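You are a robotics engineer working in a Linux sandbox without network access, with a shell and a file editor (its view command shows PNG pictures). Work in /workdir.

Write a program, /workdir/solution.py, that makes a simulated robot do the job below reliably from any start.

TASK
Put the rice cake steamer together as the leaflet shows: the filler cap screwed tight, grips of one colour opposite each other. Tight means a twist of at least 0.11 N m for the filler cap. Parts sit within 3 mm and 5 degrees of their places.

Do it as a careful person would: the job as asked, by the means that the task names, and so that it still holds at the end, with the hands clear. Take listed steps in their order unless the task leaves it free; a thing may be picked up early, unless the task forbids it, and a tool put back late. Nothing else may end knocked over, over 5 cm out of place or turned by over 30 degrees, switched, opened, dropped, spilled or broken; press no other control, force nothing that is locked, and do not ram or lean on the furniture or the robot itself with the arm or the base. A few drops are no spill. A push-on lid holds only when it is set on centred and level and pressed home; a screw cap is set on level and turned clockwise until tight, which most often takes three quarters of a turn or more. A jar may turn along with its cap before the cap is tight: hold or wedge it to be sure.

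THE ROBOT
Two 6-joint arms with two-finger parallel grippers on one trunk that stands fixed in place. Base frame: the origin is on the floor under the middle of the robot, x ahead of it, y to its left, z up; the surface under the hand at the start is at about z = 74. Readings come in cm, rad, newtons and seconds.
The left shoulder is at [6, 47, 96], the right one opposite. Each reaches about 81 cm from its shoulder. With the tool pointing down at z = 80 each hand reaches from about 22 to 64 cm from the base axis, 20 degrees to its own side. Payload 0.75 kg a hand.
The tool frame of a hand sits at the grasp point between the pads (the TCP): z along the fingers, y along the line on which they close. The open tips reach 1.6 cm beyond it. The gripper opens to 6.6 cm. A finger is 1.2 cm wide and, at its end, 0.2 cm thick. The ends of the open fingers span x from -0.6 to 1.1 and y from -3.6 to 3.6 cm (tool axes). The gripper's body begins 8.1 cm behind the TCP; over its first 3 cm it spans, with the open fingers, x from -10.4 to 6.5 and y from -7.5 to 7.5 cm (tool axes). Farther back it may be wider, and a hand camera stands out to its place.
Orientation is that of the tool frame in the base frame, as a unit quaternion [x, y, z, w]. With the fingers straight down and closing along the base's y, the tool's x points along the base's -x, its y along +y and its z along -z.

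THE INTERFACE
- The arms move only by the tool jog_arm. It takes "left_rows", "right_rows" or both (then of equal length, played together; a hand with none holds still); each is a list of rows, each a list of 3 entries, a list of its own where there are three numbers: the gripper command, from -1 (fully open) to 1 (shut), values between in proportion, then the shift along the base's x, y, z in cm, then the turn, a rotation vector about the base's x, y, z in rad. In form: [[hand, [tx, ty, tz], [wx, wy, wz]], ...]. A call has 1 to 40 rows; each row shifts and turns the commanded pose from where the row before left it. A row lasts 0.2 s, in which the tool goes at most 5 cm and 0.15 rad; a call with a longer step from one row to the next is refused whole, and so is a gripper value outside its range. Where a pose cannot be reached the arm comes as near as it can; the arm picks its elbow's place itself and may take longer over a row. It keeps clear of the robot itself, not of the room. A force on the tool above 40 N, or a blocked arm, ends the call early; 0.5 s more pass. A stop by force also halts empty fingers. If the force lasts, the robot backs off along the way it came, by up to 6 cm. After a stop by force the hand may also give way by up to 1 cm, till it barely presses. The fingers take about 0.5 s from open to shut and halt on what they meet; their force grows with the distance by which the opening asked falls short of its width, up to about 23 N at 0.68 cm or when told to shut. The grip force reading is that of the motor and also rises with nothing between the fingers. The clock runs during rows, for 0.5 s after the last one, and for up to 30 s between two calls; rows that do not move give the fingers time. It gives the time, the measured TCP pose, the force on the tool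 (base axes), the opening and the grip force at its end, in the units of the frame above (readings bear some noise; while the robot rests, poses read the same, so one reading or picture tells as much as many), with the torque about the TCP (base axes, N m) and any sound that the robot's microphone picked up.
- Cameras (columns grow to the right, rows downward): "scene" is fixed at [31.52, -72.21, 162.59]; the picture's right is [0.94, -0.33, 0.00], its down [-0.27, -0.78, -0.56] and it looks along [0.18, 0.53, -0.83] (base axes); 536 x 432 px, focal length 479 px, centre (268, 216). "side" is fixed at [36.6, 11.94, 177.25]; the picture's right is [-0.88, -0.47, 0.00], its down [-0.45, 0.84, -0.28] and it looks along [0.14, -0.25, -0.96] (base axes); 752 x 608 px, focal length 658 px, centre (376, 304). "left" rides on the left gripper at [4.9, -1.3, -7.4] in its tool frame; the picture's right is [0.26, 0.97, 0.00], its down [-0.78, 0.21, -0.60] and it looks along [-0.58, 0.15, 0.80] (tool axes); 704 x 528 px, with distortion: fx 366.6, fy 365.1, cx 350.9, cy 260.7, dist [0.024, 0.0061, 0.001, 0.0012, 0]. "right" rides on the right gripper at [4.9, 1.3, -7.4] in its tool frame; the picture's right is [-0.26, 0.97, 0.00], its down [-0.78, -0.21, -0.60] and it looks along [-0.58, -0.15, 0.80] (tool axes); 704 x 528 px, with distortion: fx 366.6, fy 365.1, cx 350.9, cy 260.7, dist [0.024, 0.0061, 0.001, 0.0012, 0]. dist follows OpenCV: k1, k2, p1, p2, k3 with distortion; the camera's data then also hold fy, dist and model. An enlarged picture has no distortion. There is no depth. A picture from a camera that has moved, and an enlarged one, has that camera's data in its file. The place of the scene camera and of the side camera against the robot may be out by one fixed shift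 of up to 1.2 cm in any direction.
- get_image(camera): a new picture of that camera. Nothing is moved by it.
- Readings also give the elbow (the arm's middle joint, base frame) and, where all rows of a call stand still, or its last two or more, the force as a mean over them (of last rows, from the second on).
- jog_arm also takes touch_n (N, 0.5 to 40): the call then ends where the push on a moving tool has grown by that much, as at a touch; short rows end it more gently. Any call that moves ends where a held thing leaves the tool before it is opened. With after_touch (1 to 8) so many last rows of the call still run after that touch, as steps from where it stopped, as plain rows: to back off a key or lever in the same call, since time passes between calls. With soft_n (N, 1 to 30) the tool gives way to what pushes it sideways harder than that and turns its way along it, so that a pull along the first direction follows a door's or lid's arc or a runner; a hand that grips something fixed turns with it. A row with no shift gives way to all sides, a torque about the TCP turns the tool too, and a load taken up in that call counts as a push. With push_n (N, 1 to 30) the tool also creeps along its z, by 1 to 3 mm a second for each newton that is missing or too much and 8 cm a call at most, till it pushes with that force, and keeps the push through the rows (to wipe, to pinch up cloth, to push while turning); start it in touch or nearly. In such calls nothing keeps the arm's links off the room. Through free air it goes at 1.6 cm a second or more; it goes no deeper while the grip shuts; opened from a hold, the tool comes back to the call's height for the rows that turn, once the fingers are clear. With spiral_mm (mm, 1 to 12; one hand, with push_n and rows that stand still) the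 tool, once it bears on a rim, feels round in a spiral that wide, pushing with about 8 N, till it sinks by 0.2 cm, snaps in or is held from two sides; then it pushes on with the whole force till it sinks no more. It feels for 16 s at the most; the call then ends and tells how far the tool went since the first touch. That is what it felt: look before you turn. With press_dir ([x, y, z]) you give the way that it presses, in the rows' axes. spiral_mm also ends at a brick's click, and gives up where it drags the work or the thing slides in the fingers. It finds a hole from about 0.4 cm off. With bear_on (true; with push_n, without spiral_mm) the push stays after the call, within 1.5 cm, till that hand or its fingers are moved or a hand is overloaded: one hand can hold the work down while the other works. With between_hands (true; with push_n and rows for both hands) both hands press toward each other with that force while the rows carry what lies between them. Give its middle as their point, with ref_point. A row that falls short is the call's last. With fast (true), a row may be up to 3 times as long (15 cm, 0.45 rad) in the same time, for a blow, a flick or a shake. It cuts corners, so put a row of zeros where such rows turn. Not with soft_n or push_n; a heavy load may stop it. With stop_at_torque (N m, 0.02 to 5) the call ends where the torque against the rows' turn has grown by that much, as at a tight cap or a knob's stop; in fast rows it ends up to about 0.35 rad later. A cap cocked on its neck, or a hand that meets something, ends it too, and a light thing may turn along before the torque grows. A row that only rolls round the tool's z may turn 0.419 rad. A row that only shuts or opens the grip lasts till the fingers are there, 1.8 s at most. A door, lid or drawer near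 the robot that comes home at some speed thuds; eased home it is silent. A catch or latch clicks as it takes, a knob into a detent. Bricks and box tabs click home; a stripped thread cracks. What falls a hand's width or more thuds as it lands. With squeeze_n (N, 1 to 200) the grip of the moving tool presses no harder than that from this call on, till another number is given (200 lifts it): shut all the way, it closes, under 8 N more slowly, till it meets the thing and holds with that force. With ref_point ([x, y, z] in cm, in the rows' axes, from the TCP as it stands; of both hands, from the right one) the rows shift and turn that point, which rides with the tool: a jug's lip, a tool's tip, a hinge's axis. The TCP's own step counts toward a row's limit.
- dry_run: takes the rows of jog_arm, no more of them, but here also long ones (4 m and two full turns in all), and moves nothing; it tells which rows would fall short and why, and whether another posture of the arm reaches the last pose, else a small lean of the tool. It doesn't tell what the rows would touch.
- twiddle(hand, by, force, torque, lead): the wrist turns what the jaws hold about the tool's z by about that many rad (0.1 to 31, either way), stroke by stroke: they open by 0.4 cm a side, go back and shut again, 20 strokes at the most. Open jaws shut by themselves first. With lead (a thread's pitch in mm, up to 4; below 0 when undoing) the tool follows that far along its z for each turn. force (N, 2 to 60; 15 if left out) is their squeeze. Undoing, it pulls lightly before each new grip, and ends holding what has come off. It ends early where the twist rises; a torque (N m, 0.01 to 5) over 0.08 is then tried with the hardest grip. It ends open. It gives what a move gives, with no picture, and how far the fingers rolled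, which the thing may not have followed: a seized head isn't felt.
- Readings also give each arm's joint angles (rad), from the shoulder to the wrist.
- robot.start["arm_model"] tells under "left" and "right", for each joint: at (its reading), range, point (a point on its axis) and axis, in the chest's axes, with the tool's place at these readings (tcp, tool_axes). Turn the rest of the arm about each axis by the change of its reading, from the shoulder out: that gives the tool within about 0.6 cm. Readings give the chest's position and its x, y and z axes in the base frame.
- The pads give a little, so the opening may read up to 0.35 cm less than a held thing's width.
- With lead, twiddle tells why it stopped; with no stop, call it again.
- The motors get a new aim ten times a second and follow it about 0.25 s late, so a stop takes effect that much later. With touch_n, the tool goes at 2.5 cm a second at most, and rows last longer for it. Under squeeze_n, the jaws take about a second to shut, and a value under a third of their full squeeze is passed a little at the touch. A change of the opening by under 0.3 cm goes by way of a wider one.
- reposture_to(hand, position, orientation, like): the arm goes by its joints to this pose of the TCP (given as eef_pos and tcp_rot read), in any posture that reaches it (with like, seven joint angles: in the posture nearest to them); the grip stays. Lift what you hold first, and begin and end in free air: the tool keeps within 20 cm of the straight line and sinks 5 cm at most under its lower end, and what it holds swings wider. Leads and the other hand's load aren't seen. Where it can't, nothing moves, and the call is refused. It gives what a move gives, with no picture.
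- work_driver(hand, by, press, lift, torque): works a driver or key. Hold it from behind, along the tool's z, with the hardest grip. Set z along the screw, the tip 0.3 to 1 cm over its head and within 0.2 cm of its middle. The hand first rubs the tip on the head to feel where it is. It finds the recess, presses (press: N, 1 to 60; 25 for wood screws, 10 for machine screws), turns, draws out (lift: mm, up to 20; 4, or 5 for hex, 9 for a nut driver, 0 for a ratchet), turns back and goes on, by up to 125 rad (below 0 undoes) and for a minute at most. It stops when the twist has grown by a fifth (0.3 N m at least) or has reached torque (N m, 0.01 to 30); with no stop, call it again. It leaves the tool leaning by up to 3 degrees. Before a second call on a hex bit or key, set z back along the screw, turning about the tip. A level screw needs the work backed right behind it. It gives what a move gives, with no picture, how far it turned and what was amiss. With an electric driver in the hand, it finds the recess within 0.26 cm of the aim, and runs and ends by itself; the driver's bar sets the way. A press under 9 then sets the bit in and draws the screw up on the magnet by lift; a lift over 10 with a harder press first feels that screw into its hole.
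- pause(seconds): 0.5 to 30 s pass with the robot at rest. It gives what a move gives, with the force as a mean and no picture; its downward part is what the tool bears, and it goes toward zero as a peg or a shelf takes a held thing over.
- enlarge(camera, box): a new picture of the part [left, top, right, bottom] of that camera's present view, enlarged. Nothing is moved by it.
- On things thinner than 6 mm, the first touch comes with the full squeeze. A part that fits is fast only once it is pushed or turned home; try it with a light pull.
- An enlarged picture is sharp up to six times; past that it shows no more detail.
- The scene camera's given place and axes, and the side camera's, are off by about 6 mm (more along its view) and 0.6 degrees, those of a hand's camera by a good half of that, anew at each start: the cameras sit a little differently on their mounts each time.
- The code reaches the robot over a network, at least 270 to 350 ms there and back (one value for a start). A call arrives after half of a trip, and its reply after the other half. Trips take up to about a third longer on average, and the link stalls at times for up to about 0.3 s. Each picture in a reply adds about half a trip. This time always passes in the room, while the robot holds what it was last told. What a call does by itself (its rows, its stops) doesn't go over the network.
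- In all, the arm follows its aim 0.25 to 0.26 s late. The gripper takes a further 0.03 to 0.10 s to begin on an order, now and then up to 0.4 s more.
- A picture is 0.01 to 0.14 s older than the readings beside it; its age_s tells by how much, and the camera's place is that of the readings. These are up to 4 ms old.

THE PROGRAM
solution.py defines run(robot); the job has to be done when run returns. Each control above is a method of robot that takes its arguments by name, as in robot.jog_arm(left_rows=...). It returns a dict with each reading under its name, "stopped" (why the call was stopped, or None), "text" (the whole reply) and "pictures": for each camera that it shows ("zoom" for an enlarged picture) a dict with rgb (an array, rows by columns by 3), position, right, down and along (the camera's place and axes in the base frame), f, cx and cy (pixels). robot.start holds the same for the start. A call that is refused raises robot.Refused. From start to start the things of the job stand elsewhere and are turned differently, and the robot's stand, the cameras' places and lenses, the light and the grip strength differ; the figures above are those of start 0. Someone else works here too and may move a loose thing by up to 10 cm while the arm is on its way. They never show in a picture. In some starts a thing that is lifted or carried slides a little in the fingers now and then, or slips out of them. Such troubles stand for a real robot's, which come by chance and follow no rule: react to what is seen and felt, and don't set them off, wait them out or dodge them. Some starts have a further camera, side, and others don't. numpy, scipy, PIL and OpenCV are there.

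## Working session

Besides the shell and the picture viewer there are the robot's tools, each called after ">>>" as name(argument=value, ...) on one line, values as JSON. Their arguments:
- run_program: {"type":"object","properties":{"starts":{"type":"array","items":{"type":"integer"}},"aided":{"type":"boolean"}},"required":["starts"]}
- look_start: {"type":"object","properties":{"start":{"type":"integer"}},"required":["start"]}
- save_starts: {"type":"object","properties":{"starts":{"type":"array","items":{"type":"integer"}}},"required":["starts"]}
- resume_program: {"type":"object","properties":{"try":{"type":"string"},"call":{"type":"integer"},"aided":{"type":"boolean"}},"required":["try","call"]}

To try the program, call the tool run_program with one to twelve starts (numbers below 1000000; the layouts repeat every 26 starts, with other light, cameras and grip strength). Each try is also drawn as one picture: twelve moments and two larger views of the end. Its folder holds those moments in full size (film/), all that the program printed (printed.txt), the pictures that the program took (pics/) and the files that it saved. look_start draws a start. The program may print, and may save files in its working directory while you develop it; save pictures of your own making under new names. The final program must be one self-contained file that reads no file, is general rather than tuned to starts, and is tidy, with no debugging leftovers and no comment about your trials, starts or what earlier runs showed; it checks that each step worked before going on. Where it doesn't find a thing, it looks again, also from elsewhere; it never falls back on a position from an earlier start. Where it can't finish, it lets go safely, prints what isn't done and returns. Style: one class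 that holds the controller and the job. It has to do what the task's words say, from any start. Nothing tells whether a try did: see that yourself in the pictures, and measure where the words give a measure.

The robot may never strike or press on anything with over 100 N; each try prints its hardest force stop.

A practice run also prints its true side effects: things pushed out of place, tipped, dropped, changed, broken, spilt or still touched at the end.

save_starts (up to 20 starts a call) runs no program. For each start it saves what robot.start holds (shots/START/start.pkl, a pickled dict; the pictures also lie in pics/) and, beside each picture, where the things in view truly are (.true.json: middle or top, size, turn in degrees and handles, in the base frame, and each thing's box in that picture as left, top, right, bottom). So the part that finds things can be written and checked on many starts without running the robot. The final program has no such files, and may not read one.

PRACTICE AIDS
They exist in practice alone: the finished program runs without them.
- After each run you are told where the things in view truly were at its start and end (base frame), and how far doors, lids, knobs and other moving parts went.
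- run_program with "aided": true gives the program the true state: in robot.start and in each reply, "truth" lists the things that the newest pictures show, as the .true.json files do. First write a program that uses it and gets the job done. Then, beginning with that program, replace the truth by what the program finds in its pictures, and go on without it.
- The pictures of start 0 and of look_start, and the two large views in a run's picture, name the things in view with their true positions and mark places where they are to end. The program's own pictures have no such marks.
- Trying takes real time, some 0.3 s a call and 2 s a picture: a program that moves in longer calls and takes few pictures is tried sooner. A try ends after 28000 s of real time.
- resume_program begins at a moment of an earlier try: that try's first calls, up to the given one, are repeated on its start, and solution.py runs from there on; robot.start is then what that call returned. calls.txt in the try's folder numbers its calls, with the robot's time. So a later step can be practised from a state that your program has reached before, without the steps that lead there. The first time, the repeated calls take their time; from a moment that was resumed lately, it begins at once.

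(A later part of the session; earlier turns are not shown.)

```bash
cd /workdir; cat src/b_vision.py
```

```text
# ---------------------------------------------------------------- seeing

def ramp(value, low, high):
    return np.clip((value - low) / (high - low), 0, 1)


# Each cue is a function of log(red/green), log(blue/green) and log brightness, with the
# table's colour taken as grey. It falls by 1 or more across a clear edge of its kind.
CUES = {
    'red': lambda u, v, light: ramp(u - np.maximum(v, 0), 0.3, 0.6),
    'green': lambda u, v, light: ramp(-u, 0.25, 0.5),
    'purple': lambda u, v, light: ramp(v, 0.4, 0.7),
    'yellow': lambda u, v, light: ramp(v, -0.1, -0.3) * ramp(abs(u + 0.03), 0.2, 0.12),
    'brass': lambda u, v, light: ramp(v, -0.05, -0.3),
    'metal': lambda u, v, light: ramp(v - u, 0.04, 0.18) * ramp(abs(u + v), 0.35, 0.2),
    'dark': lambda u, v, light: -light / 0.55,
    'bright': lambda u, v, light: light / 0.25,
}
# The edges that show of each kind: cue (None for the thing's own colour), radius, lower and upper end.
OUTLINES = {
    'pot': [('bright', 9.8, 8.5, 8.5), ('dark', 9.27, 8.5, 8.5), ('metal', 9.8, 8.5, 8.5)],
    'guard': [('metal', 9.1, 0.42, 0.42), ('dark', 0.88, 0.42, 2.48)],
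    'lid': [('metal', 9.8, 1.33, 1.33), ('dark', 0.935, 3.07, 3.07), ('brass', 1.66, 1.33, 2.0)],
    'nozzle': [('dark', 0.615, 4.47, 4.47)],
    'neck': [('dark', 0.935, 1.74, 1.74)],
    'cap': [('red', 1.72, 0.12, 1.8)],
    'seal': [('dark', 1.88, 0.1, 1.1), ('dark', -1.01, 0.1, 1.1)],
    'tube': [('dark', 0.97, 12.0, 12.0), ('yellow', 1.38, 0.12, 12.0), ('bright', 1.36, 12.0, 12.0)],
    'grip': [(None, 1.83, 0.12, 5.5), ('dark', 1.45, 5.5, 5.5)],
}


def cue(name, colour):
    red, green, blue = np.moveaxis(np.log(colour[..., :3] + 8), -1, 0)
    return CUES[name](red - green, blue - green, (red + green + blue) / 3)


def marks_of(thing, detail=True):
    """What shows of a thing, as (cue, radius, low, high, centres) in its own frame.

    A mark is the outline of a cylinder, of a hole (radius below 0) or of a flat disc.
    With detail, a disc's last mark tells how it is turned.
    """
    marks = [(name or thing.colour, *sizes, np.zeros((1, 3))) for name, *sizes in OUTLINES[thing.kind]]
    if thing.load or (thing.seat and thing.kind in ('seal', 'grip')):
        marks = marks[:1]
    if detail and thing.kind == 'guard':
        marks.append(('dark', DOT_RADIUS, 0, 0, np.vstack([ring(r, GUARD_PLATE, count) for r, count in GUARD_DOTS])))
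    if detail and thing.kind == 'lid':
        marks.append((*OUTLINES['nozzle' if thing.load < 5 else 'seal'][0], ring(NOZZLE_CIRCLE, LID_PLATE, 4)))
    return marks


def contour(mark, eye, density):
    """Samples of a mark as seen from each eye (thing's frame): point, outward, along, shows."""
    _, radius, low, high, centres = mark
    sign, radius = np.sign(radius), abs(radius)
    count = int(np.clip(density * np.sqrt(radius), 4, 4 * density))
    out = np.tile(ring(1.0, 0, count, 0.1), (len(centres), 1))
    rim = np.repeat(centres, count, 0) + radius * out
    sight = eye[:, None] - rim
    facing = sign * (sight * out).sum(-1) > 0
    if low == high:
        parts = [(rim + high * UP, out, np.cross(UP, out), sight[..., 2] > high + 0.15 * norm(sight, axis=-1))]
    else:
        parts = []
        for z, other, way in ((high, low, 1), (low, high, -1)):
            shows = facing != (way * (sight[..., 2] - z) > 0)
            if sign < 0:
                through = rim + sight * ((other - z) / (sight[..., 2:] - z + 1e-6))
                shows &= apart(through, centres[0]) < radius
            parts.append((rim + z * UP, (sign * out + way * UP) / 2 ** 0.5, np.cross(UP, out), shows))
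        if sign > 0 and high - low > radius:
            levels = np.linspace(low, high, int(density * np.sqrt(high - low) / 4) + 2)[1:-1]
            distance = np.hypot(eye[:, :1], eye[:, 1:2])
            spread = np.arccos(np.minimum(radius / (distance + 1e-6), 1)) * np.repeat([-1, 1], len(levels))
            side = heading(np.arctan2(eye[:, 1:2], eye[:, :1]) + spread)
            parts.append((radius * side + np.tile(levels, 2)[:, None] * UP, side, UP, distance + 0 * spread > radius))
    vectors = [np.concatenate([np.broadcast_to(part[k], part[3].shape + (3,)) for part in parts], 1)
               for k in range(3)]
    return *vectors, np.concatenate([part[3] for part in parts], 1)


def project(view, points):
    x = (points - view.eye) @ view.axes
    depth = np.maximum(x[..., 2], 0.2)
    x, y = np.clip(x[..., 0] / depth, -3, 3), np.clip(x[..., 1] / depth, -3, 3)
    k1, k2, p1, p2, _ = view.dist
    r2 = x * x + y * y
    k = 1 + r2 * (k1 + k2 * np.minimum(r2, 2))
    return np.stack([x * k + 2 * p1 * x * y + p2 * (r2 + 2 * x * x),
                     y * k + 2 * p2 * x * y + p1 * (r2 + 2 * y * y)], -1) * view.focal + view.centre


def colours(view, pixels):
    """Balanced red, green and blue at rows of pixels, and last whether the view is clear there."""
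    found = cv2.remap(view.image, pixels.astype(np.float32), None, cv2.INTER_LINEAR)
    return found * np.float32([*view.arm.balance, 1])


def cover(view, points, margin):
    """Marks the outline of a convex body, given in pixels, as not clear."""
    hull = cv2.convexHull(np.clip(points, -9000, 9000).astype(np.int32))
    hidden = cv2.fillConvexPoly(np.zeros(view.image.shape[:2], np.uint8), hull, 1)
    view.image[cv2.polylines(hidden, [hull], True, 1, 2 * margin) > 0, 3] = 0


def camera_of(picture):
    axes = np.array([picture[key] for key in ('right', 'down', 'along')]).T
    return np.array(picture['position']), Rotation.from_matrix(axes).as_matrix()


def make_view(arm, picture, opening):
    """A hand camera's picture with the fingers masked, and the motor angles at which it was taken."""
    rgb = cv2.GaussianBlur(np.float32(picture['rgb']), (0, 0), 0.6)
    eye, axes = camera_of(picture)
    R = axes @ arm.ideal.mount[1].T
    view = Record(
        arm=arm, q=inverse(arm.ideal, eye - R @ arm.ideal.mount[0], R),
        image=np.dstack([rgb, np.ones(rgb.shape[:2], np.float32)]),
        focal=np.array([picture['f'], picture.get('fy', picture['f'])]),
        centre=np.array([picture['cx'], picture['cy']]) - 0.5, dist=picture.get('dist', np.zeros(5)))
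    view.eye, view.axes = arm.mount
    for side in (-1, 1):
        tip, root = (project(view, np.array([(x, side * (opening / 2 + y), FINGER_END - back)
                                             for x in (-0.55, 0.55 + 0.3 * back) for y in (0, 0.25 + 0.5 * back)]))
                     for back in (0, 5))
        cover(view, np.vstack([tip, tip + 8 * (root - tip)]), 7)
    place_camera(view)
    return view


def altered(record, **changes):
    return Record(**{**vars(record), **changes})


def place_camera(view):
    view.p, view.R = forward(view.arm, view.q)
    view.eye, view.axes = view.p + view.R @ view.arm.mount[0], view.R @ view.arm.mount[1]


def blocked(points, eye, solids):
    """Which points an upright cylinder (x, y, bore, radius, top) hides from the eye."""
    hidden = np.zeros(points.shape[:-1], bool)
    sight = eye - points
    level = (sight[..., :2] ** 2).sum(-1) + 1e-9
    for x, y, bore, radius, top in solids:
        to = np.array([x, y]) - points[..., :2]
        middle = (to * sight[..., :2]).sum(-1) / level
        half = middle ** 2 - ((to ** 2).sum(-1) - radius ** 2) / level
        enter, leave = middle - np.sqrt(abs(half)), middle + np.sqrt(abs(half))
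        share = np.where(enter > 0, enter, leave if bore > 0 else 0)
        hidden |= (half > 0) & (leave > 0) & (share < 1) & (points[..., 2] + share * sight[..., 2] < top - 0.1)
    return hidden


def match(view, marks, places, axes, reach, density=12, solids=()):
    """For each pose of a thing, how well its marks fit the picture, and how much of them is in view.

    The picture is compared at reach inside and outside each edge.
    """
    axes = np.broadcast_to(axes, places.shape + (3,))
    eye = np.einsum('hi,hij->hj', view.eye - places, axes)
    total, seen, whole = np.zeros((3, len(places)))
    for mark in marks:
        point, out, _, shows = contour(mark, eye, density)
        step = min(reach, 0.6 * abs(mark[1]), 0.25 if mark[0] == 'bright' else reach)
        inner, outer = (places[:, None] + (point + way * step * out) @ axes.swapaxes(1, 2) for way in (-1, 1))
        inside, outside = colours(view, project(view, inner)), colours(view, project(view, outer))
        clear = shows & (inside[..., 3] + outside[..., 3] > 1.99) & ~blocked(outer, view.eye, solids)
        weight = 1 / np.sqrt(shows.sum(1) + 1.0)
        total += weight * (clear * np.clip(cue(mark[0], inside) - cue(mark[0], outside), -0.3, 1)).sum(1)
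        seen += weight * clear.sum(1)
        whole += weight * shows.sum(1)
    return total / (seen + 1e-6), seen / (whole + 1e-6)


def edges(view, marks, p, axes, span, solids=()):
    """Looks across each sample of the marks for its edge, up to span units off.

    A unit is a pixel, or GRAIN on the thing if that is more. Gives the samples (thing's frame),
    their normals (units per pixel) and edge pixels, and which were found.
    """
    steps = np.arange(-span - 3, span + 3.1, 0.5)
    found = []
    for mark in marks:
        point, out, along, shows = (part[0] for part in contour(mark, ((view.eye - p) @ axes)[None], 30))
        point, out, along = point[shows], out[shows], along[shows]
        if not len(point):
            continue
        at, outward, ahead = (project(view, p + (point + 0.02 * way) @ axes.T) for way in (0, out, along))
        unit = np.clip(GRAIN * view.focal[0] / norm(p + point @ axes.T - view.eye, axis=1), 1, 4)[:, None]
        normal = (ahead - at)[:, ::-1] * [1, -1]
        normal *= unit * (np.sign(((outward - at) * normal).sum(1)) / (norm(normal, axis=1) + 1e-9))[:, None]
        profile = colours(view, at[:, None] + steps[:, None] * normal[:, None])
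        value, slope = cue(mark[0], profile), norm(profile[:, 2:, :3] - profile[:, :-2, :3], axis=-1)
        fall = np.clip(value[:, :-8] - value[:, 8:], 0, 1)[:, 1:-1]
        peak = (slope[:, 4:-4] >= slope[:, 3:-5]) & (slope[:, 4:-4] > slope[:, 5:-3])
        merit = peak * (fall > 0.3) * fall * np.sqrt(slope[:, 4:-4]) / (1 + (steps[5:-5] / span) ** 2)
        rows, best = np.arange(len(at)), merit.argmax(1) + 4
        before, top, after = (slope[rows, best + k] for k in (-1, 0, 1))
        offset = steps[best + 1] + 0.25 * np.clip((after - before) / (2 * top - before - after + 1e-6), -1, 1)
        clear = profile[:, len(steps) // 2 - 6:len(steps) // 2 + 7, 3].min(1) > 0.99
        clear &= ~blocked(p + (point + 0.1 * out) @ axes.T, view.eye, solids)
        hit = (merit.max(1) > 0) & (profile[rows, best + 4, 3] > 0.99)
        found.append([part[clear] for part in (point, normal / unit ** 2, at + offset[:, None] * normal, hit)])
    nothing = [np.zeros((0, k)) for k in (3, 2, 2)] + [np.zeros(0, bool)]
    return [np.concatenate(part) for part in zip(nothing, *found)]


def nudge(p, axes, change, frame, pivot):
    """Poses shifted by change[..., :3] and turned by change[..., 3:] about the pivot, in the frame's axes."""
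    turned = Rotation.from_rotvec(change[..., 3:] @ frame.T).as_matrix()
    return pivot + turned @ (p - pivot) + change[..., :3] @ frame.T, turned @ axes


def fit(view, marks, p, axes, spread, frame=np.eye(3), pivot=None, solids=(), spans=(6, 3, 2)):
    """Draws a pose onto the edges in the picture. spread: how far each shift and turn may go.

    The result has the pose, the share of the edges in view that agree, and their count.
    """
    pivot, free = p if pivot is None else pivot, np.flatnonzero(spread)
    scale, x = np.eye(6)[free] * spread, np.zeros(len(free))
    for span in spans:
        point, normal, pixel, hit = edges(view, marks, *nudge(p, axes, x @ scale, frame, pivot), span, solids)

        def misses(x):
            place, turned = nudge(p, axes, x @ scale, frame, pivot)
            return ((project(view, place + point @ turned.T) - pixel) * normal).sum(1)[hit]

        if hit.sum() < 8:
            return Record(p=p, axes=axes, share=0.0, count=0)
        for _ in range(4):
            miss = misses(x)
            slope = np.array([misses(x + 1e-3 * unit) - miss for unit in np.eye(len(x))]) / 1e-3
            weight = 1 / (1 + (miss / (0.25 * span)) ** 2)
            x = x - np.linalg.solve((slope * weight) @ slope.T + np.eye(len(x)), slope @ (weight * miss) + x)
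    good = (abs(misses(x)) < 1.2).sum()
    place, turned = nudge(p, axes, x @ scale, frame, pivot)
    return Record(p=place, axes=turned, share=good / len(hit), count=good)


def scan(view, marks, p, axes, reach, widths, frame=np.eye(3), pivot=None, solids=()):
    """The best pose on a grid of changes. widths: {index of a shift or turn: (half-width, step)}."""
    grid = np.meshgrid(*(step * np.arange(-round(half / step), round(half / step) + 1)
                         for half, step in widths.values()))
    change = np.zeros((grid[0].size, 6))
    change[:, list(widths)] = np.stack([values.ravel() for values in grid], 1)
    places, turned = nudge(p, axes, change, frame, p if pivot is None else pivot)
    score, seen = match(view, marks, places, turned, reach, 10, solids)
    best = (score * ramp(seen, 0.0, 0.3) * (2 + seen)).argmax()
    return Record(p=places[best], axes=turned[best], score=score[best], seen=seen[best])


def own_solids(thing, p, axes):
    """The parts of a thing that may hide its other marks."""
    return solids_of(altered(thing, p=p, axes=axes))[2:]


def measure(view, thing, within, solids=(), rise=0.0, lean=0.0):
    """The pose of a thing that stands within some distance of where it is thought to be."""
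    step, plain = max(0.15, within / 12), marks_of(thing, False)
    pose = found = scan(view, plain, thing.p, thing.axes, 0.25, {0: (within, step), 1: (within, step)}, solids=solids)
    spread, turns = [0.5, 0.5, rise, lean, lean, 0], {'guard': (np.pi / 8, 0.015), 'lid': (np.pi / 4, 0.04)}
    if thing.kind in turns:
        pose = fit(view, plain, pose.p, pose.axes, [0.5, 0.5, 0, 0, 0, 0], solids=solids)
        pose = scan(view, marks_of(thing)[-1:], pose.p, pose.axes, 0.25,
                    {0: (0.24, 0.12), 1: (0.24, 0.12), 5: turns[thing.kind]}, solids=solids)
        spread[5], solids = 0.1, [*solids, *own_solids(thing, pose.p, pose.axes)]
    spans = (3, 2) if thing.kind == 'guard' and not lean else (6, 3, 2)
    pose = fit(view, marks_of(thing), pose.p, pose.axes, spread, solids=solids, spans=spans)
    return altered(pose, score=found.score, seen=found.seen)


def measure_held(view, thing, hold):
    """The pose of a part between the fingers, where it can slide and pivot about the line of the pads."""
    p, axes = view.p + view.R @ hold.foot, view.R @ hold.axes
    about = dict(frame=view.R, pivot=view.p + SHAPES[thing.kind].pad * view.R[:, 2], solids=own_solids(thing, p, axes))
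    pivots = 0.002 if thing.kind == 'cap' else 0.03
    marks, spread = marks_of(thing), [0.2, 0.08, 0.15, 0.003, pivots, 0.02]
    if thing.kind in ('cap', 'tube', 'grip'):
        view = altered(view, image=np.dstack([view.image[..., :3], np.ones_like(view.image[..., 3])]))
    found = scan(view, marks, p, axes, 0.15, {0: (0.8, 0.16), 2: (0.8, 0.2), 4: (5 * pivots, 0.04)}, **about)
    kept, slid = (fit(view, marks, *start, spread, spans=(9, 5, 3), **about)
                  for start in ((p, axes), (found.p, found.axes)))
    return slid if slid.count > 1.1 * kept.count + 2 else kept


def measure_seated(view, thing, entry, solids):
    """The pose of a part that should be in its seat, but may be stuck up to entry higher or askew.

    The result's limit is the lean at which the part cannot be seated.
    """
    if SHAPES[thing.kind].radius > 5:
        return altered(measure(view, thing, 1.0, solids, rise=0.6, lean=0.1), limit=0.035)
    marks, lean = marks_of(thing), 0.03 * (thing.kind == 'tube')
    found = scan(view, marks, thing.p + entry / 2 * UP, np.eye(3), 0.2, {2: (entry / 2 + 0.3, 0.1)}, solids=solids)
    return altered(fit(view, marks, found.p, found.axes, [0.04, 0.04, 0.3, lean, lean, 0], solids=solids), limit=0.08)


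def level_grid(low, high, step, z):
    x, y = np.meshgrid(np.arange(low[0], high[0], step), np.arange(low[1], high[1], step))
    return np.c_[x.ravel(), y.ravel(), np.full(x.size, z)]


def starting_places(kind):
    return level_grid(*FIELD, 0.35, TABLE + RACK_BOARD * (kind == 'tube'))


def resting_places(kind, solids, low, high):
    """A fine grid of the places where a thing could stand: on the table or a broad solid, also about a thin one."""
    places, radius = level_grid(low, high, 0.35, TABLE), SHAPES[kind].radius
    for solid in sorted(solids, key=lambda solid: solid[4]):
        distance, (bore, outer, top) = apart(places, solid), solid[2:]
        if bore < 0 and radius < outer - 1:
            places[distance < outer - radius + 0.6, 2] = top
        inner = 0.5 if outer < radius - 0.3 else bore + 0.6 - radius
        places = places[(places[:, 2] > top - 0.3) | (distance < inner) | (distance > outer + radius - 0.6)]
    return places


def detect(view, thing, places, least=0.5):
    """Where among the places (a fine level grid) something like the thing stands upright, best first."""
    marks = marks_of(thing, detail=False)
    name, radius, _, top, centres = marks[0]
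    kept = []
    for first in range(0, len(places), 20000):
        part = places[first:first + 20000]
        score, seen = match(view, [(name, radius, top, top, centres)], part, np.eye(3), 0.35, 3)
        kept.append(part[(score > 0.3) & (seen > 0.45)])
    places = np.vstack(kept)[:30000]
    if not len(places):
        return []
    score, seen = match(view, marks, places, np.eye(3), 0.3)
    score, found = score * ramp(seen, 0.2, 0.6), []
    while score.max() > least and len(found) < 8:
        found.append(Record(p=places[score.argmax()], score=score.max(), seen=seen[score.argmax()]))
        score[apart(places, found[-1].p) < 1.5 * SHAPES[thing.kind].radius] = 0
    return found


def find(views, thing, places, count, solids):
    """The places, at most so many, where all views together show such a thing past the solids."""
    radius = SHAPES[thing.kind].radius
    places = np.array([f.p for view in views for f in detect(view, thing, places[apart(places, view.eye) < 62], 0.4)])
    if not len(places):
        return []
    total, weights = np.zeros((2, len(places)))
    for view in views:
        score, seen = match(view, marks_of(thing, False), places, np.eye(3), 0.3, solids=solids)
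        weight = ramp(seen, 0.3, 0.9) * np.minimum(30 / norm(places - view.eye, axis=1), 1) ** 2
        total, weights = total + score * weight, weights + weight
    score, found = total / (weights + 0.15), []
    while score.max() > 0.38 and len(found) < count:
        found.append(places[score.argmax()])
        score[apart(places, found[-1]) < 1.7 * radius] = 0
    return found


def white_balance(views):
    """The gains that make the table grey."""
    places = level_grid((42, -45), (72, 45), 1.0, TABLE)[None]
    found = np.vstack([cv2.remap(view.image, np.float32(project(view, places)), None, cv2.INTER_LINEAR)[0]
                       for view in views])
    found = np.log(found[found[:, 3] > 0.99, :3] + 1)
    return np.exp(np.median(found.mean(1, keepdims=True) - found, 0))


def table_edge(views, start, outward, along):
    """How far the table's colour goes on from a line (start + along) in the direction outward."""
    steps = np.arange(0, 60, 0.5)
    places = start + steps[:, None, None] * outward + along
    found = np.hstack([colours(view, project(view, places)) * (apart(places, view.eye) < 55)[..., None]
                       for view in views])
    logs = np.log(found[..., :3] + 8)
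    grey = norm(logs - logs.mean(-1, keepdims=True), axis=-1) < 0.07
    clear = found[..., 3] > 0.99
    ended = (grey & clear).sum(1) <= 0.35 * clear.sum(1)
    return steps[np.argmax(np.r_[ended[:-2] & ended[1:-1], True])]


def sightings_of(view, thing, p, axes=np.eye(3)):
    """Rays, in the camera's axes, to the landmarks of a thing that the view shows at p."""
    if thing.kind == 'guard':
        points, error = ring(GUARD_DOTS[-1][0], GUARD_PLATE, 8), 0.0012
    elif thing.kind == 'lid':
        points, error = ring(NOZZLE_CIRCLE, SHAPES['lid'].height, 4), 0.002
    else:
        points, error = [SHAPES[thing.kind].height * (0.5 if thing.kind in ('cap', 'seal') else 1) * UP], 0.003
    foot = TABLE + RACK_BOARD * (thing.kind == 'tube')
    return [Record(view=view, label=f'{thing.kind} {thing.colour}', height=foot + point[2], error=error,
                   ray=(p + axes @ point - view.eye) @ view.axes) for point in points]


def calibrate(arms, views, sightings, tolerances):
    """Finds the arms' errors with which all views agree on where the landmarks are.

    Sightings are paired with their nearest likes, under ever tighter tolerances; the tool
    is taken to be within some millimetres of where it reads. Gives the typical miss.
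    """
    rays, heights, errors = (np.array([getattr(s, key) for s in sightings]) for key in ('ray', 'height', 'error'))
    source = np.array([[view is s.view for view in views].index(True) for s in sightings])
    labels, errors = np.array([s.label for s in sightings]), errors * norm(rays, axis=1)
    read = np.array([forward(view.arm.ideal, view.q)[0] for view in views])

    def landmarks(x):
        for arm, part in zip(arms, x.reshape(len(arms), -1)):
            set_errors(arm, part * ERROR_SPREAD)
        for view in views:
            place_camera(view)
        eyes = np.array([view.eye for view in views])[source]
        ways = np.einsum('nij,nj->ni', np.array([view.axes for view in views])[source], rays)
        return eyes + ways * ((heights - eyes[:, 2]) / ways[:, 2])[:, None]

    def misses(x):
        places = landmarks(x)
        return np.r_[((places[a] - places[b])[:, :2] / spread).ravel(), np.ravel([view.p for view in views] - read)]

    x = np.concatenate([arm.errors / ERROR_SPREAD for arm in arms])
    for tolerance in tolerances:
        places = landmarks(x)
        distance = apart(places[:, None], places[None]) + 1e3 * (labels[:, None] != labels[None])
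        nearest = np.zeros(distance.shape, bool)
        for index in np.unique(source):
            members = np.flatnonzero(source == index)
            nearest[np.arange(len(places)), members[distance[:, members].argmin(1)]] = True
        paired = nearest & nearest.T & (distance < 3 * tolerance + 0.3)
        a, b = np.nonzero(np.triu(paired, 1))
        spread = np.sqrt(errors[a] ** 2 + errors[b] ** 2 + (tolerance / 2) ** 2)[:, None]
        for _ in range(3):
            miss = misses(x)
            slope = np.array([misses(x + 1e-3 * unit) - miss for unit in np.eye(len(x))]) / 1e-3
            trust = 4 / paired.sum(1)[a] / (1 + (miss[:2 * len(a)].reshape(-1, 2) ** 2).sum(1) / 2)
            weight = np.r_[np.repeat(trust, 2), np.full(read.size, 30 / len(views))]
            x = x - np.linalg.solve((slope * weight) @ slope.T + np.eye(len(x)), slope @ (weight * miss) + x)
    places = landmarks(x)
    return np.median(apart(places[a], places[b])) if len(a) else np.inf
```

```bash
cd /workdir; grep -v "^[0-9]* *\(  \)\?#" runs/016_start0/log.txt | cut -c1-330 | tail -60
```

```text
326 DRAG right (60.64 -50.82 74.00) > (63.14 -64.34 74.00) cost 2.2
347 DRAG right (63.32 -63.75 74.00) > (45.14 -72.34 74.00) cost 2.0
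367 HOP right grip (50.12 -1.33 74.00) > (57.19 -32.29 74.00) tilt 20 swing 0 0 effort 4.4
383   steer True from (-0.13 0.08 0.81) to (0.05 0.08 -0.41) 4s rot 0.8 F [-2.0, -1.6, 1.7] 
387   open 3.56
398   steer True from (-0.30 -0.03 0.58) to (0.09 0.06 0.06) 4s rot 1.1 F [-3.0, 0.3, 3.2] true (57.50 -31.90 74.05) tilt 1.0
403 HOP left lid (66.89 6.26 74.00) > (56.34 -5.14 74.00) tilt 44 swing 0 0 effort 10.1
423   steer True from (-0.11 0.08 0.61) to (-0.04 -0.03 -0.31) 6s rot 0.3 F [-5.0, 3.1, 1.9] 
426   open 3.33
438   steer True from (-0.23 0.28 0.21) to (0.04 -0.01 0.06) 6s rot 0.2 F [-1.4, 1.9, 2.5] true (56.60 -4.90 74.00) tilt 0.0
443 SETBACK RuntimeError('the lid is not where it was') []
447 SEARCH lid (56.34 -5.14 74.00)
462   found (56.44 -5.04 74.00) (array([56.6, -4.9, 74. ]), 0)
468 INSTALL right lid (56.44 -5.04 74.00) > (45.36 -71.87 81.50) tilt 28 swing 0 0 effort 6.0
484   steer True from (0.02 -0.04 0.79) to (0.04 0.07 -0.17) 4s rot 0.6 F [1.4, 0.0, 2.1] 
488   open 2.38
514   steer True from (-0.04 -0.16 1.09) to (-0.08 -0.05 -0.32) 11s rot 0.2 F [-3.6, 1.5, 1.3] true (45.50 -71.50 82.30) tilt 1.0
517   steer False from (-0.08 -0.05 0.93) to (0.31 -0.12 0.60) 3s rot 0.8 F [-1.2, 1.3, 7.6] true (45.80 -71.60 82.00) tilt 3.0
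517   ENTER lid False
534   steer True from (-0.09 0.07 1.12) to (0.05 0.03 -0.18) 11s rot 0.4 F [-2.1, 3.0, -1.3] true (45.60 -71.50 82.50) tilt 1.0
543   steer True from (0.05 0.03 1.07) to (0.02 -0.05 0.08) 9s rot 0.3 F [-1.7, 1.2, 6.1] true (45.50 -71.50 81.50) tilt 0.0
543   ENTER lid True
553 INSTALL right cap (43.30 -14.20 74.00) > (45.67 -72.13 83.50) tilt 0 swing 0 48 effort 4.5
571   steer True from (0.07 -0.17 0.87) to (0.04 0.06 -0.16) 6s rot 0.6 F [0.1, -0.5, 1.4] 
575   open 3.4
600   steer True from (-0.04 0.22 1.16) to (-0.04 -0.05 -0.15) 11s rot 0.2 F [0.2, -1.6, 3.8] true (45.50 -71.30 84.45) tilt 1.0
605   steer False from (-0.04 -0.05 0.42) to (0.05 -0.02 0.11) 6s rot 0.5 F [1.5, -2.9, 15.9] true (45.50 -71.20 84.25) tilt 0.0
605   ENTER cap False
612 SETBACK RuntimeError('the neck is not where it was') []
624   jog right STOP stopped in row 4 (right hand): the force on the tool passed its limit at 48 N (the reading roll 0.08 (44.15 -13.71 80.72) F [-2.5, -1.9, 0.0] tau 0.03 open 3.5
624 SETBACK RuntimeError('the right arm was stopped: stopped in row 4 (right hand): the force on the tool passed its limit at 48 N (the readings are from after the stop); the commanded pose is now the measured one') [('steamer lid', [44.5, -13.4, 79.5], 18), ('bamboo tube', [45.4, -43.6, 81.3], 12), ('filler cap', [44.2, -13.3, 
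627   jog right STOP stopped in row 3 (right hand): the force on the tool passed its limit at 41 N (the reading roll 0.09 (44.25 -13.61 80.69) F [-1.8, -2.0, 2.8] tau -0.07 open 3.5
627 SETBACK RuntimeError('the right arm was stopped: stopped in row 3 (right hand): the force on the tool passed its limit at 41 N (the readings are from after the stop); the commanded pose is now the measured one') [('steamer lid', [44.6, -13.3, 79.5], 18), ('bamboo tube', [45.4, -43.6, 81.3], 12), ('filler cap', [44.3, -13.2, 
631   jog right STOP stopped in row 4 (right hand): the force on the tool passed its limit at 41 N (the reading roll 0.07 (44.28 -13.57 80.71) F [-2.6, -0.9, 3.5] tau -0.09 open 3.5
631 SETBACK RuntimeError('the right arm was stopped: stopped in row 4 (right hand): the force on the tool passed its limit at 41 N (the readings are from after the stop); the commanded pose is now the measured one') [('steamer lid', [44.6, -13.3, 79.5], 18), ('bamboo tube', [45.4, -43.6, 81.3], 12), ('filler cap', [44.4, -13.2, 
634   jog right STOP stopped in row 4 (right hand): the force on the tool passed its limit at 40 N (the reading roll 0.06 (44.31 -13.53 80.70) F [-1.8, -1.6, 3.2] tau -0.05 open 3.5
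634 SETBACK RuntimeError('the right arm was stopped: stopped in row 4 (right hand): the force on the tool passed its limit at 40 N (the readings are from after the stop); the commanded pose is now the measured one') [('steamer lid', [44.6, -13.2, 79.5], 18), ('bamboo tube', [45.4, -43.6, 81.3], 12), ('filler cap', [44.4, -13.1, 
638   jog right STOP stopped in row 4 (right hand): the force on the tool passed its limit at 40 N (the reading roll 0.07 (44.33 -13.51 80.70) F [-2.4, -0.8, 1.8] tau -0.07 open 3.5
638 SETBACK RuntimeError('the right arm was stopped: stopped in row 4 (right hand): the force on the tool passed its limit at 40 N (the readings are from after the stop); the commanded pose is now the measured one') [('steamer lid', [44.7, -13.2, 79.5], 18), ('bamboo tube', [45.4, -43.6, 81.3], 12), ('filler cap', [44.4, -13.1, 
642   jog right STOP stopped in row 4 (right hand): the force on the tool passed its limit at 40 N (the reading roll 0.07 (44.33 -13.49 80.67) F [-2.8, -0.9, 2.8] tau -0.06 open 3.5
642 SETBACK RuntimeError('the right arm was stopped: stopped in row 4 (right hand): the force on the tool passed its limit at 40 N (the readings are from after the stop); the commanded pose is now the measured one') [('steamer lid', [44.7, -13.2, 79.5], 18), ('bamboo tube', [45.4, -43.6, 81.3], 12), ('filler cap', [44.4, -13.1, 
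645   jog right STOP stopped in row 4 (right hand): the force on the tool passed its limit at 41 N (the reading roll 0.06 (44.34 -13.48 80.68) F [-2.2, -1.3, 2.5] tau -0.10 open 3.5
645 SETBACK RuntimeError('the right arm was stopped: stopped in row 4 (right hand): the force on the tool passed its limit at 41 N (the readings are from after the stop); the commanded pose is now the measured one') [('steamer lid', [44.7, -13.2, 79.5], 18), ('bamboo tube', [45.4, -43.6, 81.3], 12), ('filler cap', [44.4, -13.1, 
649   jog right STOP stopped in row 5 (right hand): the force on the tool passed its limit at 42 N (the reading roll 0.07 (44.35 -13.46 80.67) F [-2.2, -2.0, 2.6] tau -0.06 open 3.5
649 SETBACK RuntimeError('the right arm was stopped: stopped in row 5 (right hand): the force on the tool passed its limit at 42 N (the readings are from after the stop); the commanded pose is now the measured one') [('steamer lid', [44.7, -13.2, 79.5], 18), ('bamboo tube', [45.4, -43.6, 81.3], 12), ('filler cap', [44.5, -13.1, 
652   jog right STOP stopped in row 4 (right hand): the force on the tool passed its limit at 46 N (the reading roll 0.07 (44.45 -13.41 80.66) F [-1.4, -1.1, 12.9] tau -0.04 open 3.5
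652 SETBACK RuntimeError('the right arm was stopped: stopped in row 4 (right hand): the force on the tool passed its limit at 46 N (the readings are from after the stop); the commanded pose is now the measured one') [('steamer lid', [44.7, -13.1, 79.5], 18), ('bamboo tube', [45.4, -43.6, 81.3], 12), ('filler cap', [44.5, -13.0, 
656   jog right STOP stopped in row 5 (right hand): the force on the tool passed its limit at 41 N (the reading roll 0.06 (44.45 -13.45 80.71) F [-2.6, -0.7, 3.9] tau -0.02 open 3.5
656 SETBACK RuntimeError('the right arm was stopped: stopped in row 5 (right hand): the force on the tool passed its limit at 41 N (the readings are from after the stop); the commanded pose is now the measured one') [('steamer lid', [44.7, -13.1, 79.5], 18), ('bamboo tube', [45.4, -43.6, 81.3], 12), ('filler cap', [44.5, -13.0, 
660   jog right STOP stopped in row 4 (right hand): the force on the tool passed its limit at 41 N (the reading roll 0.06 (44.45 -13.43 80.68) F [-2.3, -0.9, 3.0] tau -0.06 open 3.5
660 SETBACK RuntimeError('the right arm was stopped: stopped in row 4 (right hand): the force on the tool passed its limit at 41 N (the readings are from after the stop); the commanded pose is now the measured one') [('steamer lid', [44.8, -13.1, 79.5], 18), ('bamboo tube', [45.4, -43.6, 81.3], 12), ('filler cap', [44.5, -13.0, 
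663   jog right STOP stopped in row 5 (right hand): the force on the tool passed its limit at 40 N (the reading roll 0.07 (44.46 -13.42 80.67) F [-1.6, -0.3, 2.7] tau -0.09 open 3.5
663 SETBACK RuntimeError('the right arm was stopped: stopped in row 5 (right hand): the force on the tool passed its limit at 40 N (the readings are from after the stop); the commanded pose is now the measured one') [('steamer lid', [44.8, -13.1, 79.5], 18), ('bamboo tube', [45.4, -43.6, 81.3], 12), ('filler cap', [44.5, -13.0, 
667   jog right STOP stopped in row 4 (right hand): the force on the tool passed its limit at 41 N (the reading roll 0.07 (44.48 -13.41 80.68) F [-1.7, -1.0, 1.9] tau -0.06 open 3.5
667 SETBACK RuntimeError('the right arm was stopped: stopped in row 4 (right hand): the force on the tool passed its limit at 41 N (the readings are from after the stop); the commanded pose is now the measured one') [('steamer lid', [44.8, -13.1, 79.5], 18), ('bamboo tube', [45.4, -43.6, 81.3], 12), ('filler cap', [44.6, -13.0, 
670   jog right STOP stopped in row 5 (right hand): the force on the tool passed its limit at 40 N (the reading roll 0.06 (44.50 -13.41 80.68) F [-1.5, 0.0, 2.3] tau -0.03 open 3.5
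670 SETBACK RuntimeError('the right arm was stopped: stopped in row 5 (right hand): the force on the tool passed its limit at 40 N (the readings are from after the stop); the commanded pose is now the measured one') [('steamer lid', [44.8, -13.1, 79.5], 18), ('bamboo tube', [45.4, -43.6, 81.3], 12), ('filler cap', [44.6, -13.0, 
674   jog right STOP stopped in row 5 (right hand): the force on the tool passed its limit at 40 N (the reading roll 0.06 (44.49 -13.38 80.68) F [-1.3, -0.7, 2.1] tau -0.07 open 3.5
674 SETBACK RuntimeError('the right arm was stopped: stopped in row 5 (right hand): the force on the tool passed its limit at 40 N (the readings are from after the stop); the commanded pose is now the measured one') [('steamer lid', [44.8, -13.1, 79.5], 18), ('bamboo tube', [45.4, -43.6, 81.3], 12), ('filler cap', [44.6, -13.0, 
680 END real 1347
```

```bash
cd /workdir; for s in 3 6; do echo "== $s"; grep -A22 "INSTALL right cap" runs/016_start$s/log.txt | cut -c1-200 | head -32; done
```

```text
== 3
552 INSTALL right cap (46.67 -21.98 74.00) > (55.08 -37.18 83.50) tilt 0 swing 0 0 effort 4.3
556   #75 see confirm cap (46.67 -21.99 74.00) chg (0.00 -0.01 0.00) err (-0.03 0.01 0.05) lean 0.0/0.0 sh 0.95 n 37 sc 1.00 seen 1.00
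559   #76 see confirm cap (46.67 -21.98 74.00) chg (-0.00 0.01 0.00) err (-0.03 0.02 0.05) lean 0.0/0.0 sh 1.00 n 39 sc 1.00 seen 1.00
565   steer True from (0.00 -0.13 0.68) to (-0.05 -0.06 -0.02) 3s rot 0.4 F [-0.4, -0.2, 1.8] 
568   #77 held pick cap (46.91 -21.69 76.99) chg (-0.12 -0.01 0.09) err (-0.11 -0.10 0.04) lean 1.1/1.0 sh 0.77 n 30 
568   open 3.41
577   #78 held sight_guide cap (54.49 -33.84 86.96) chg (0.00 -0.01 0.03) err (0.08 -0.03 0.11) lean 0.8/1.0 sh 0.79 n 31 
577   #78 see sight_guide neck (55.02 -37.15 82.83) chg (-0.06 0.03 0.00) err (0.02 0.05 0.00) lean 0.0/0.0 sh 1.00 n 29 sc 1.00 seen 1.00
582   #79 held enter cap (55.00 -37.05 85.83) chg (0.01 -0.01 0.02) err (0.11 -0.05 0.08) lean 0.4/0.0 sh 0.74 n 29 
592   steer True from (-0.01 0.10 1.01) to (0.01 0.04 -0.17) 10s rot 0.4 F [-1.9, -1.0, 2.4] true (54.90 -36.90 84.55) tilt 0.0
595   steer False from (0.01 0.04 0.40) to (0.13 -0.04 0.11) 3s rot 0.5 F [-0.1, -0.6, 7.3] true (55.00 -37.00 84.25) tilt 0.0
595   ENTER cap False
599   #80 held sight_guide cap (54.63 -33.74 86.98) chg (0.02 -0.00 0.00) err (0.13 -0.04 0.13) lean 0.0/0.0 sh 0.79 n 31 
599   #80 see sight_guide neck (55.53 -36.73 82.83) chg (0.45 0.45 0.00) err (1.03 -3.03 -2.60) lean 0.0/0.0 sh 0.00 n 0 sc -0.00 seen 1.00
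599   #80 see sight_guide neck (54.18 -35.68 82.83) chg (-0.90 1.50 0.00) err (-0.32 -1.98 -2.60) lean 0.0/0.0 sh 0.00 n 0 sc 0.17 seen 0.67
602   #81 held sight_guide cap (52.41 -39.32 88.25) chg (0.00 -0.00 0.00) err (0.11 -0.02 0.10) lean 0.2/0.0 sh 0.82 n 32 
602   #81 see sight_guide neck (54.63 -36.73 82.83) chg (-0.45 0.45 0.00) err (2.33 2.57 -3.90) lean 0.0/0.0 sh 0.00 n 0 sc -0.03 seen 1.00
602   #81 see sight_guide neck (53.73 -38.38 82.83) chg (-1.35 -1.20 0.00) err (1.43 0.92 -3.90) lean 0.0/0.0 sh 0.00 n 0 sc 0.28 seen 0.67
602 SETBACK RuntimeError('the neck is not where it was') []
610   jog right STOP stopped in row 31 (right hand): the force on the tool passed its limit at 41 N (the readin roll 0.02 (47.63 -20.93 82.59) F [-2.0, -0.9, 1.4] tau -0.01 open 3.59
610 SETBACK RuntimeError('the right arm was stopped: stopped in row 31 (right hand): the force on the tool passed its limit at 41 N (the readings are from after the stop); the commanded pose is now th
612   jog right STOP stopped in row 5 (right hand): the force on the tool passed its limit at 52 N (the reading roll -0.00 (47.66 -20.92 82.60) F [0.9, 1.6, 5.2] tau -0.03 open 3.59
612 SETBACK RuntimeError('the right arm was stopped: stopped in row 5 (right hand): the force on the tool passed its limit at 52 N (the readings are from after the stop); the commanded pose is now the
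== 6
441 INSTALL right cap (34.22 -4.97 74.00) > (53.90 -38.66 83.50) tilt 0 swing 0 -48 effort 4.5
447   #68 see confirm cap (34.17 -4.95 74.00) chg (-0.04 0.02 0.00) err (-0.13 -0.05 0.05) lean 0.0/0.0 sh 0.97 n 38 sc 1.00 seen 1.00
450   #69 see confirm cap (34.17 -4.97 74.00) chg (-0.00 -0.02 0.00) err (-0.13 -0.07 0.05) lean 0.0/0.0 sh 0.97 n 38 sc 1.00 seen 1.00
455   steer True from (0.00 0.08 0.95) to (-0.07 -0.06 0.04) 3s rot 0.4 F [0.6, 1.6, 2.9] 
458   #70 held pick cap (34.09 -4.97 76.51) chg (-0.16 -0.09 0.10) err (-0.20 -0.07 0.06) lean 0.1/0.0 sh 0.79 n 31 
458   open 3.36
467   #71 held sight_guide cap (51.32 -40.67 88.49) chg (0.01 -0.00 0.02) err (0.02 -0.06 0.14) lean 0.6/0.0 sh 0.79 n 31 
467   #71 see sight_guide neck (53.83 -38.69 82.83) chg (-0.07 -0.02 0.00) err (-0.07 0.01 0.00) lean 0.0/0.0 sh 1.00 n 29 sc 1.00 seen 1.00
471   #72 held enter cap (54.04 -38.49 85.98) chg (0.01 -0.02 0.02) err (0.04 -0.09 0.23) lean 0.2/0.0 sh 0.77 n 30 
478   steer True from (0.21 0.20 1.16) to (-0.01 0.02 0.05) 6s rot 0.4 F [-0.9, 1.2, 1.9] true (53.90 -38.40 84.65) tilt 0.0
482   steer False from (-0.01 0.02 0.62) to (0.09 -0.13 0.16) 4s rot 0.4 F [0.9, -2.9, 10.1] true (53.90 -38.60 84.25) tilt 0.0
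482   ENTER cap False
486   #73 held sight_guide cap (51.47 -40.65 88.55) chg (0.00 0.00 -0.00) err (0.07 -0.05 0.20) lean 0.2/0.0 sh 0.79 n 31 
486   #73 see sight_guide neck (53.45 -38.66 82.83) chg (-0.45 0.00 0.00) err (2.05 1.94 -4.10) lean 0.0/0.0 sh 0.00 n 0 sc 0.01 seen 0.89
486   #73 see sight_guide neck (52.40 -40.01 82.83) chg (-1.50 -1.35 0.00) err (1.00 0.59 -4.10) lean 0.0/0.0 sh 0.00 n 0 sc 0.35 seen 0.44
488   #74 held sight_guide cap (53.95 -34.98 88.82) chg (-0.00 0.00 -0.00) err (0.05 0.02 0.17) lean 0.4/0.0 sh 0.79 n 31 
488   #74 see sight_guide neck (54.35 -38.96 82.83) chg (0.45 -0.30 0.00) err (0.45 -3.96 -4.40) lean 0.0/0.0 sh 0.00 n 0 sc 0.12 seen 1.00
488   #74 see sight_guide neck (55.25 -38.51 82.83) chg (1.35 0.15 0.00) err (1.35 -3.51 -4.40) lean 0.0/0.0 sh 0.00 n 0 sc 0.49 seen 1.00
488 SETBACK RuntimeError('the neck is not where it was') []
495   #75 held put_down cap (34.67 -3.58 77.08) chg (-0.03 -0.03 0.05) err (-0.24 -0.08 0.13) lean 0.2/0.0 sh 0.79 n 31 
499   steer False from (0.53 0.17 2.85) to (0.59 0.32 2.72) 1s rot 0.8 F [3.0, -5.9, 29.4] true (35.00 -3.00 76.85) tilt 1.0
503   #76 see confirm cap (34.95 -2.13 74.00) chg (0.74 1.16 0.00) err (0.65 0.57 -2.85) lean 0.0/1.0 sh 0.26 n 10 sc 0.38 seen 1.00
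503 SETBACK RuntimeError('the cap is not where it was') [('bamboo tube', [34.2, -24.6, 81.3], 13)]
--
528 INSTALL right cap (35.02 -1.44 74.00) > (53.65 -38.56 83.50) tilt 0 swing 0 -48 effort 4.5
532   #83 see confirm cap (34.76 -2.71 74.00) chg (-0.26 -1.27 0.00) err (0.46 -0.01 -2.85) lean 0.0/1.0 sh 0.21 n 8 sc 0.46 seen 1.00
532 SETBACK RuntimeError('the cap is not where it was') [('bamboo tube', [34.2, -24.6, 81.3], 13)]
536 SEARCH cap (35.02 -1.44 74.00)
546   found (35.02 -1.69 74.00) (array([34.3 , -2.7 , 76.85]), 1)
546 INSTALL right cap (35.02 -1.69 74.00) > (53.65 -38.56 83.50) tilt 0 swing 0 -48 effort 4.5
550   #87 see confirm cap (34.72 -2.69 74.00) chg (-0.30 -1.00 0.00) err (0.42 0.01 -2.85) lean 0.0/1.0 sh 0.21 n 8 sc 0.46 seen 1.00
550 SETBACK RuntimeError('the cap is not where it was') [('bamboo tube', [34.2, -24.6, 81.3], 13)]
```

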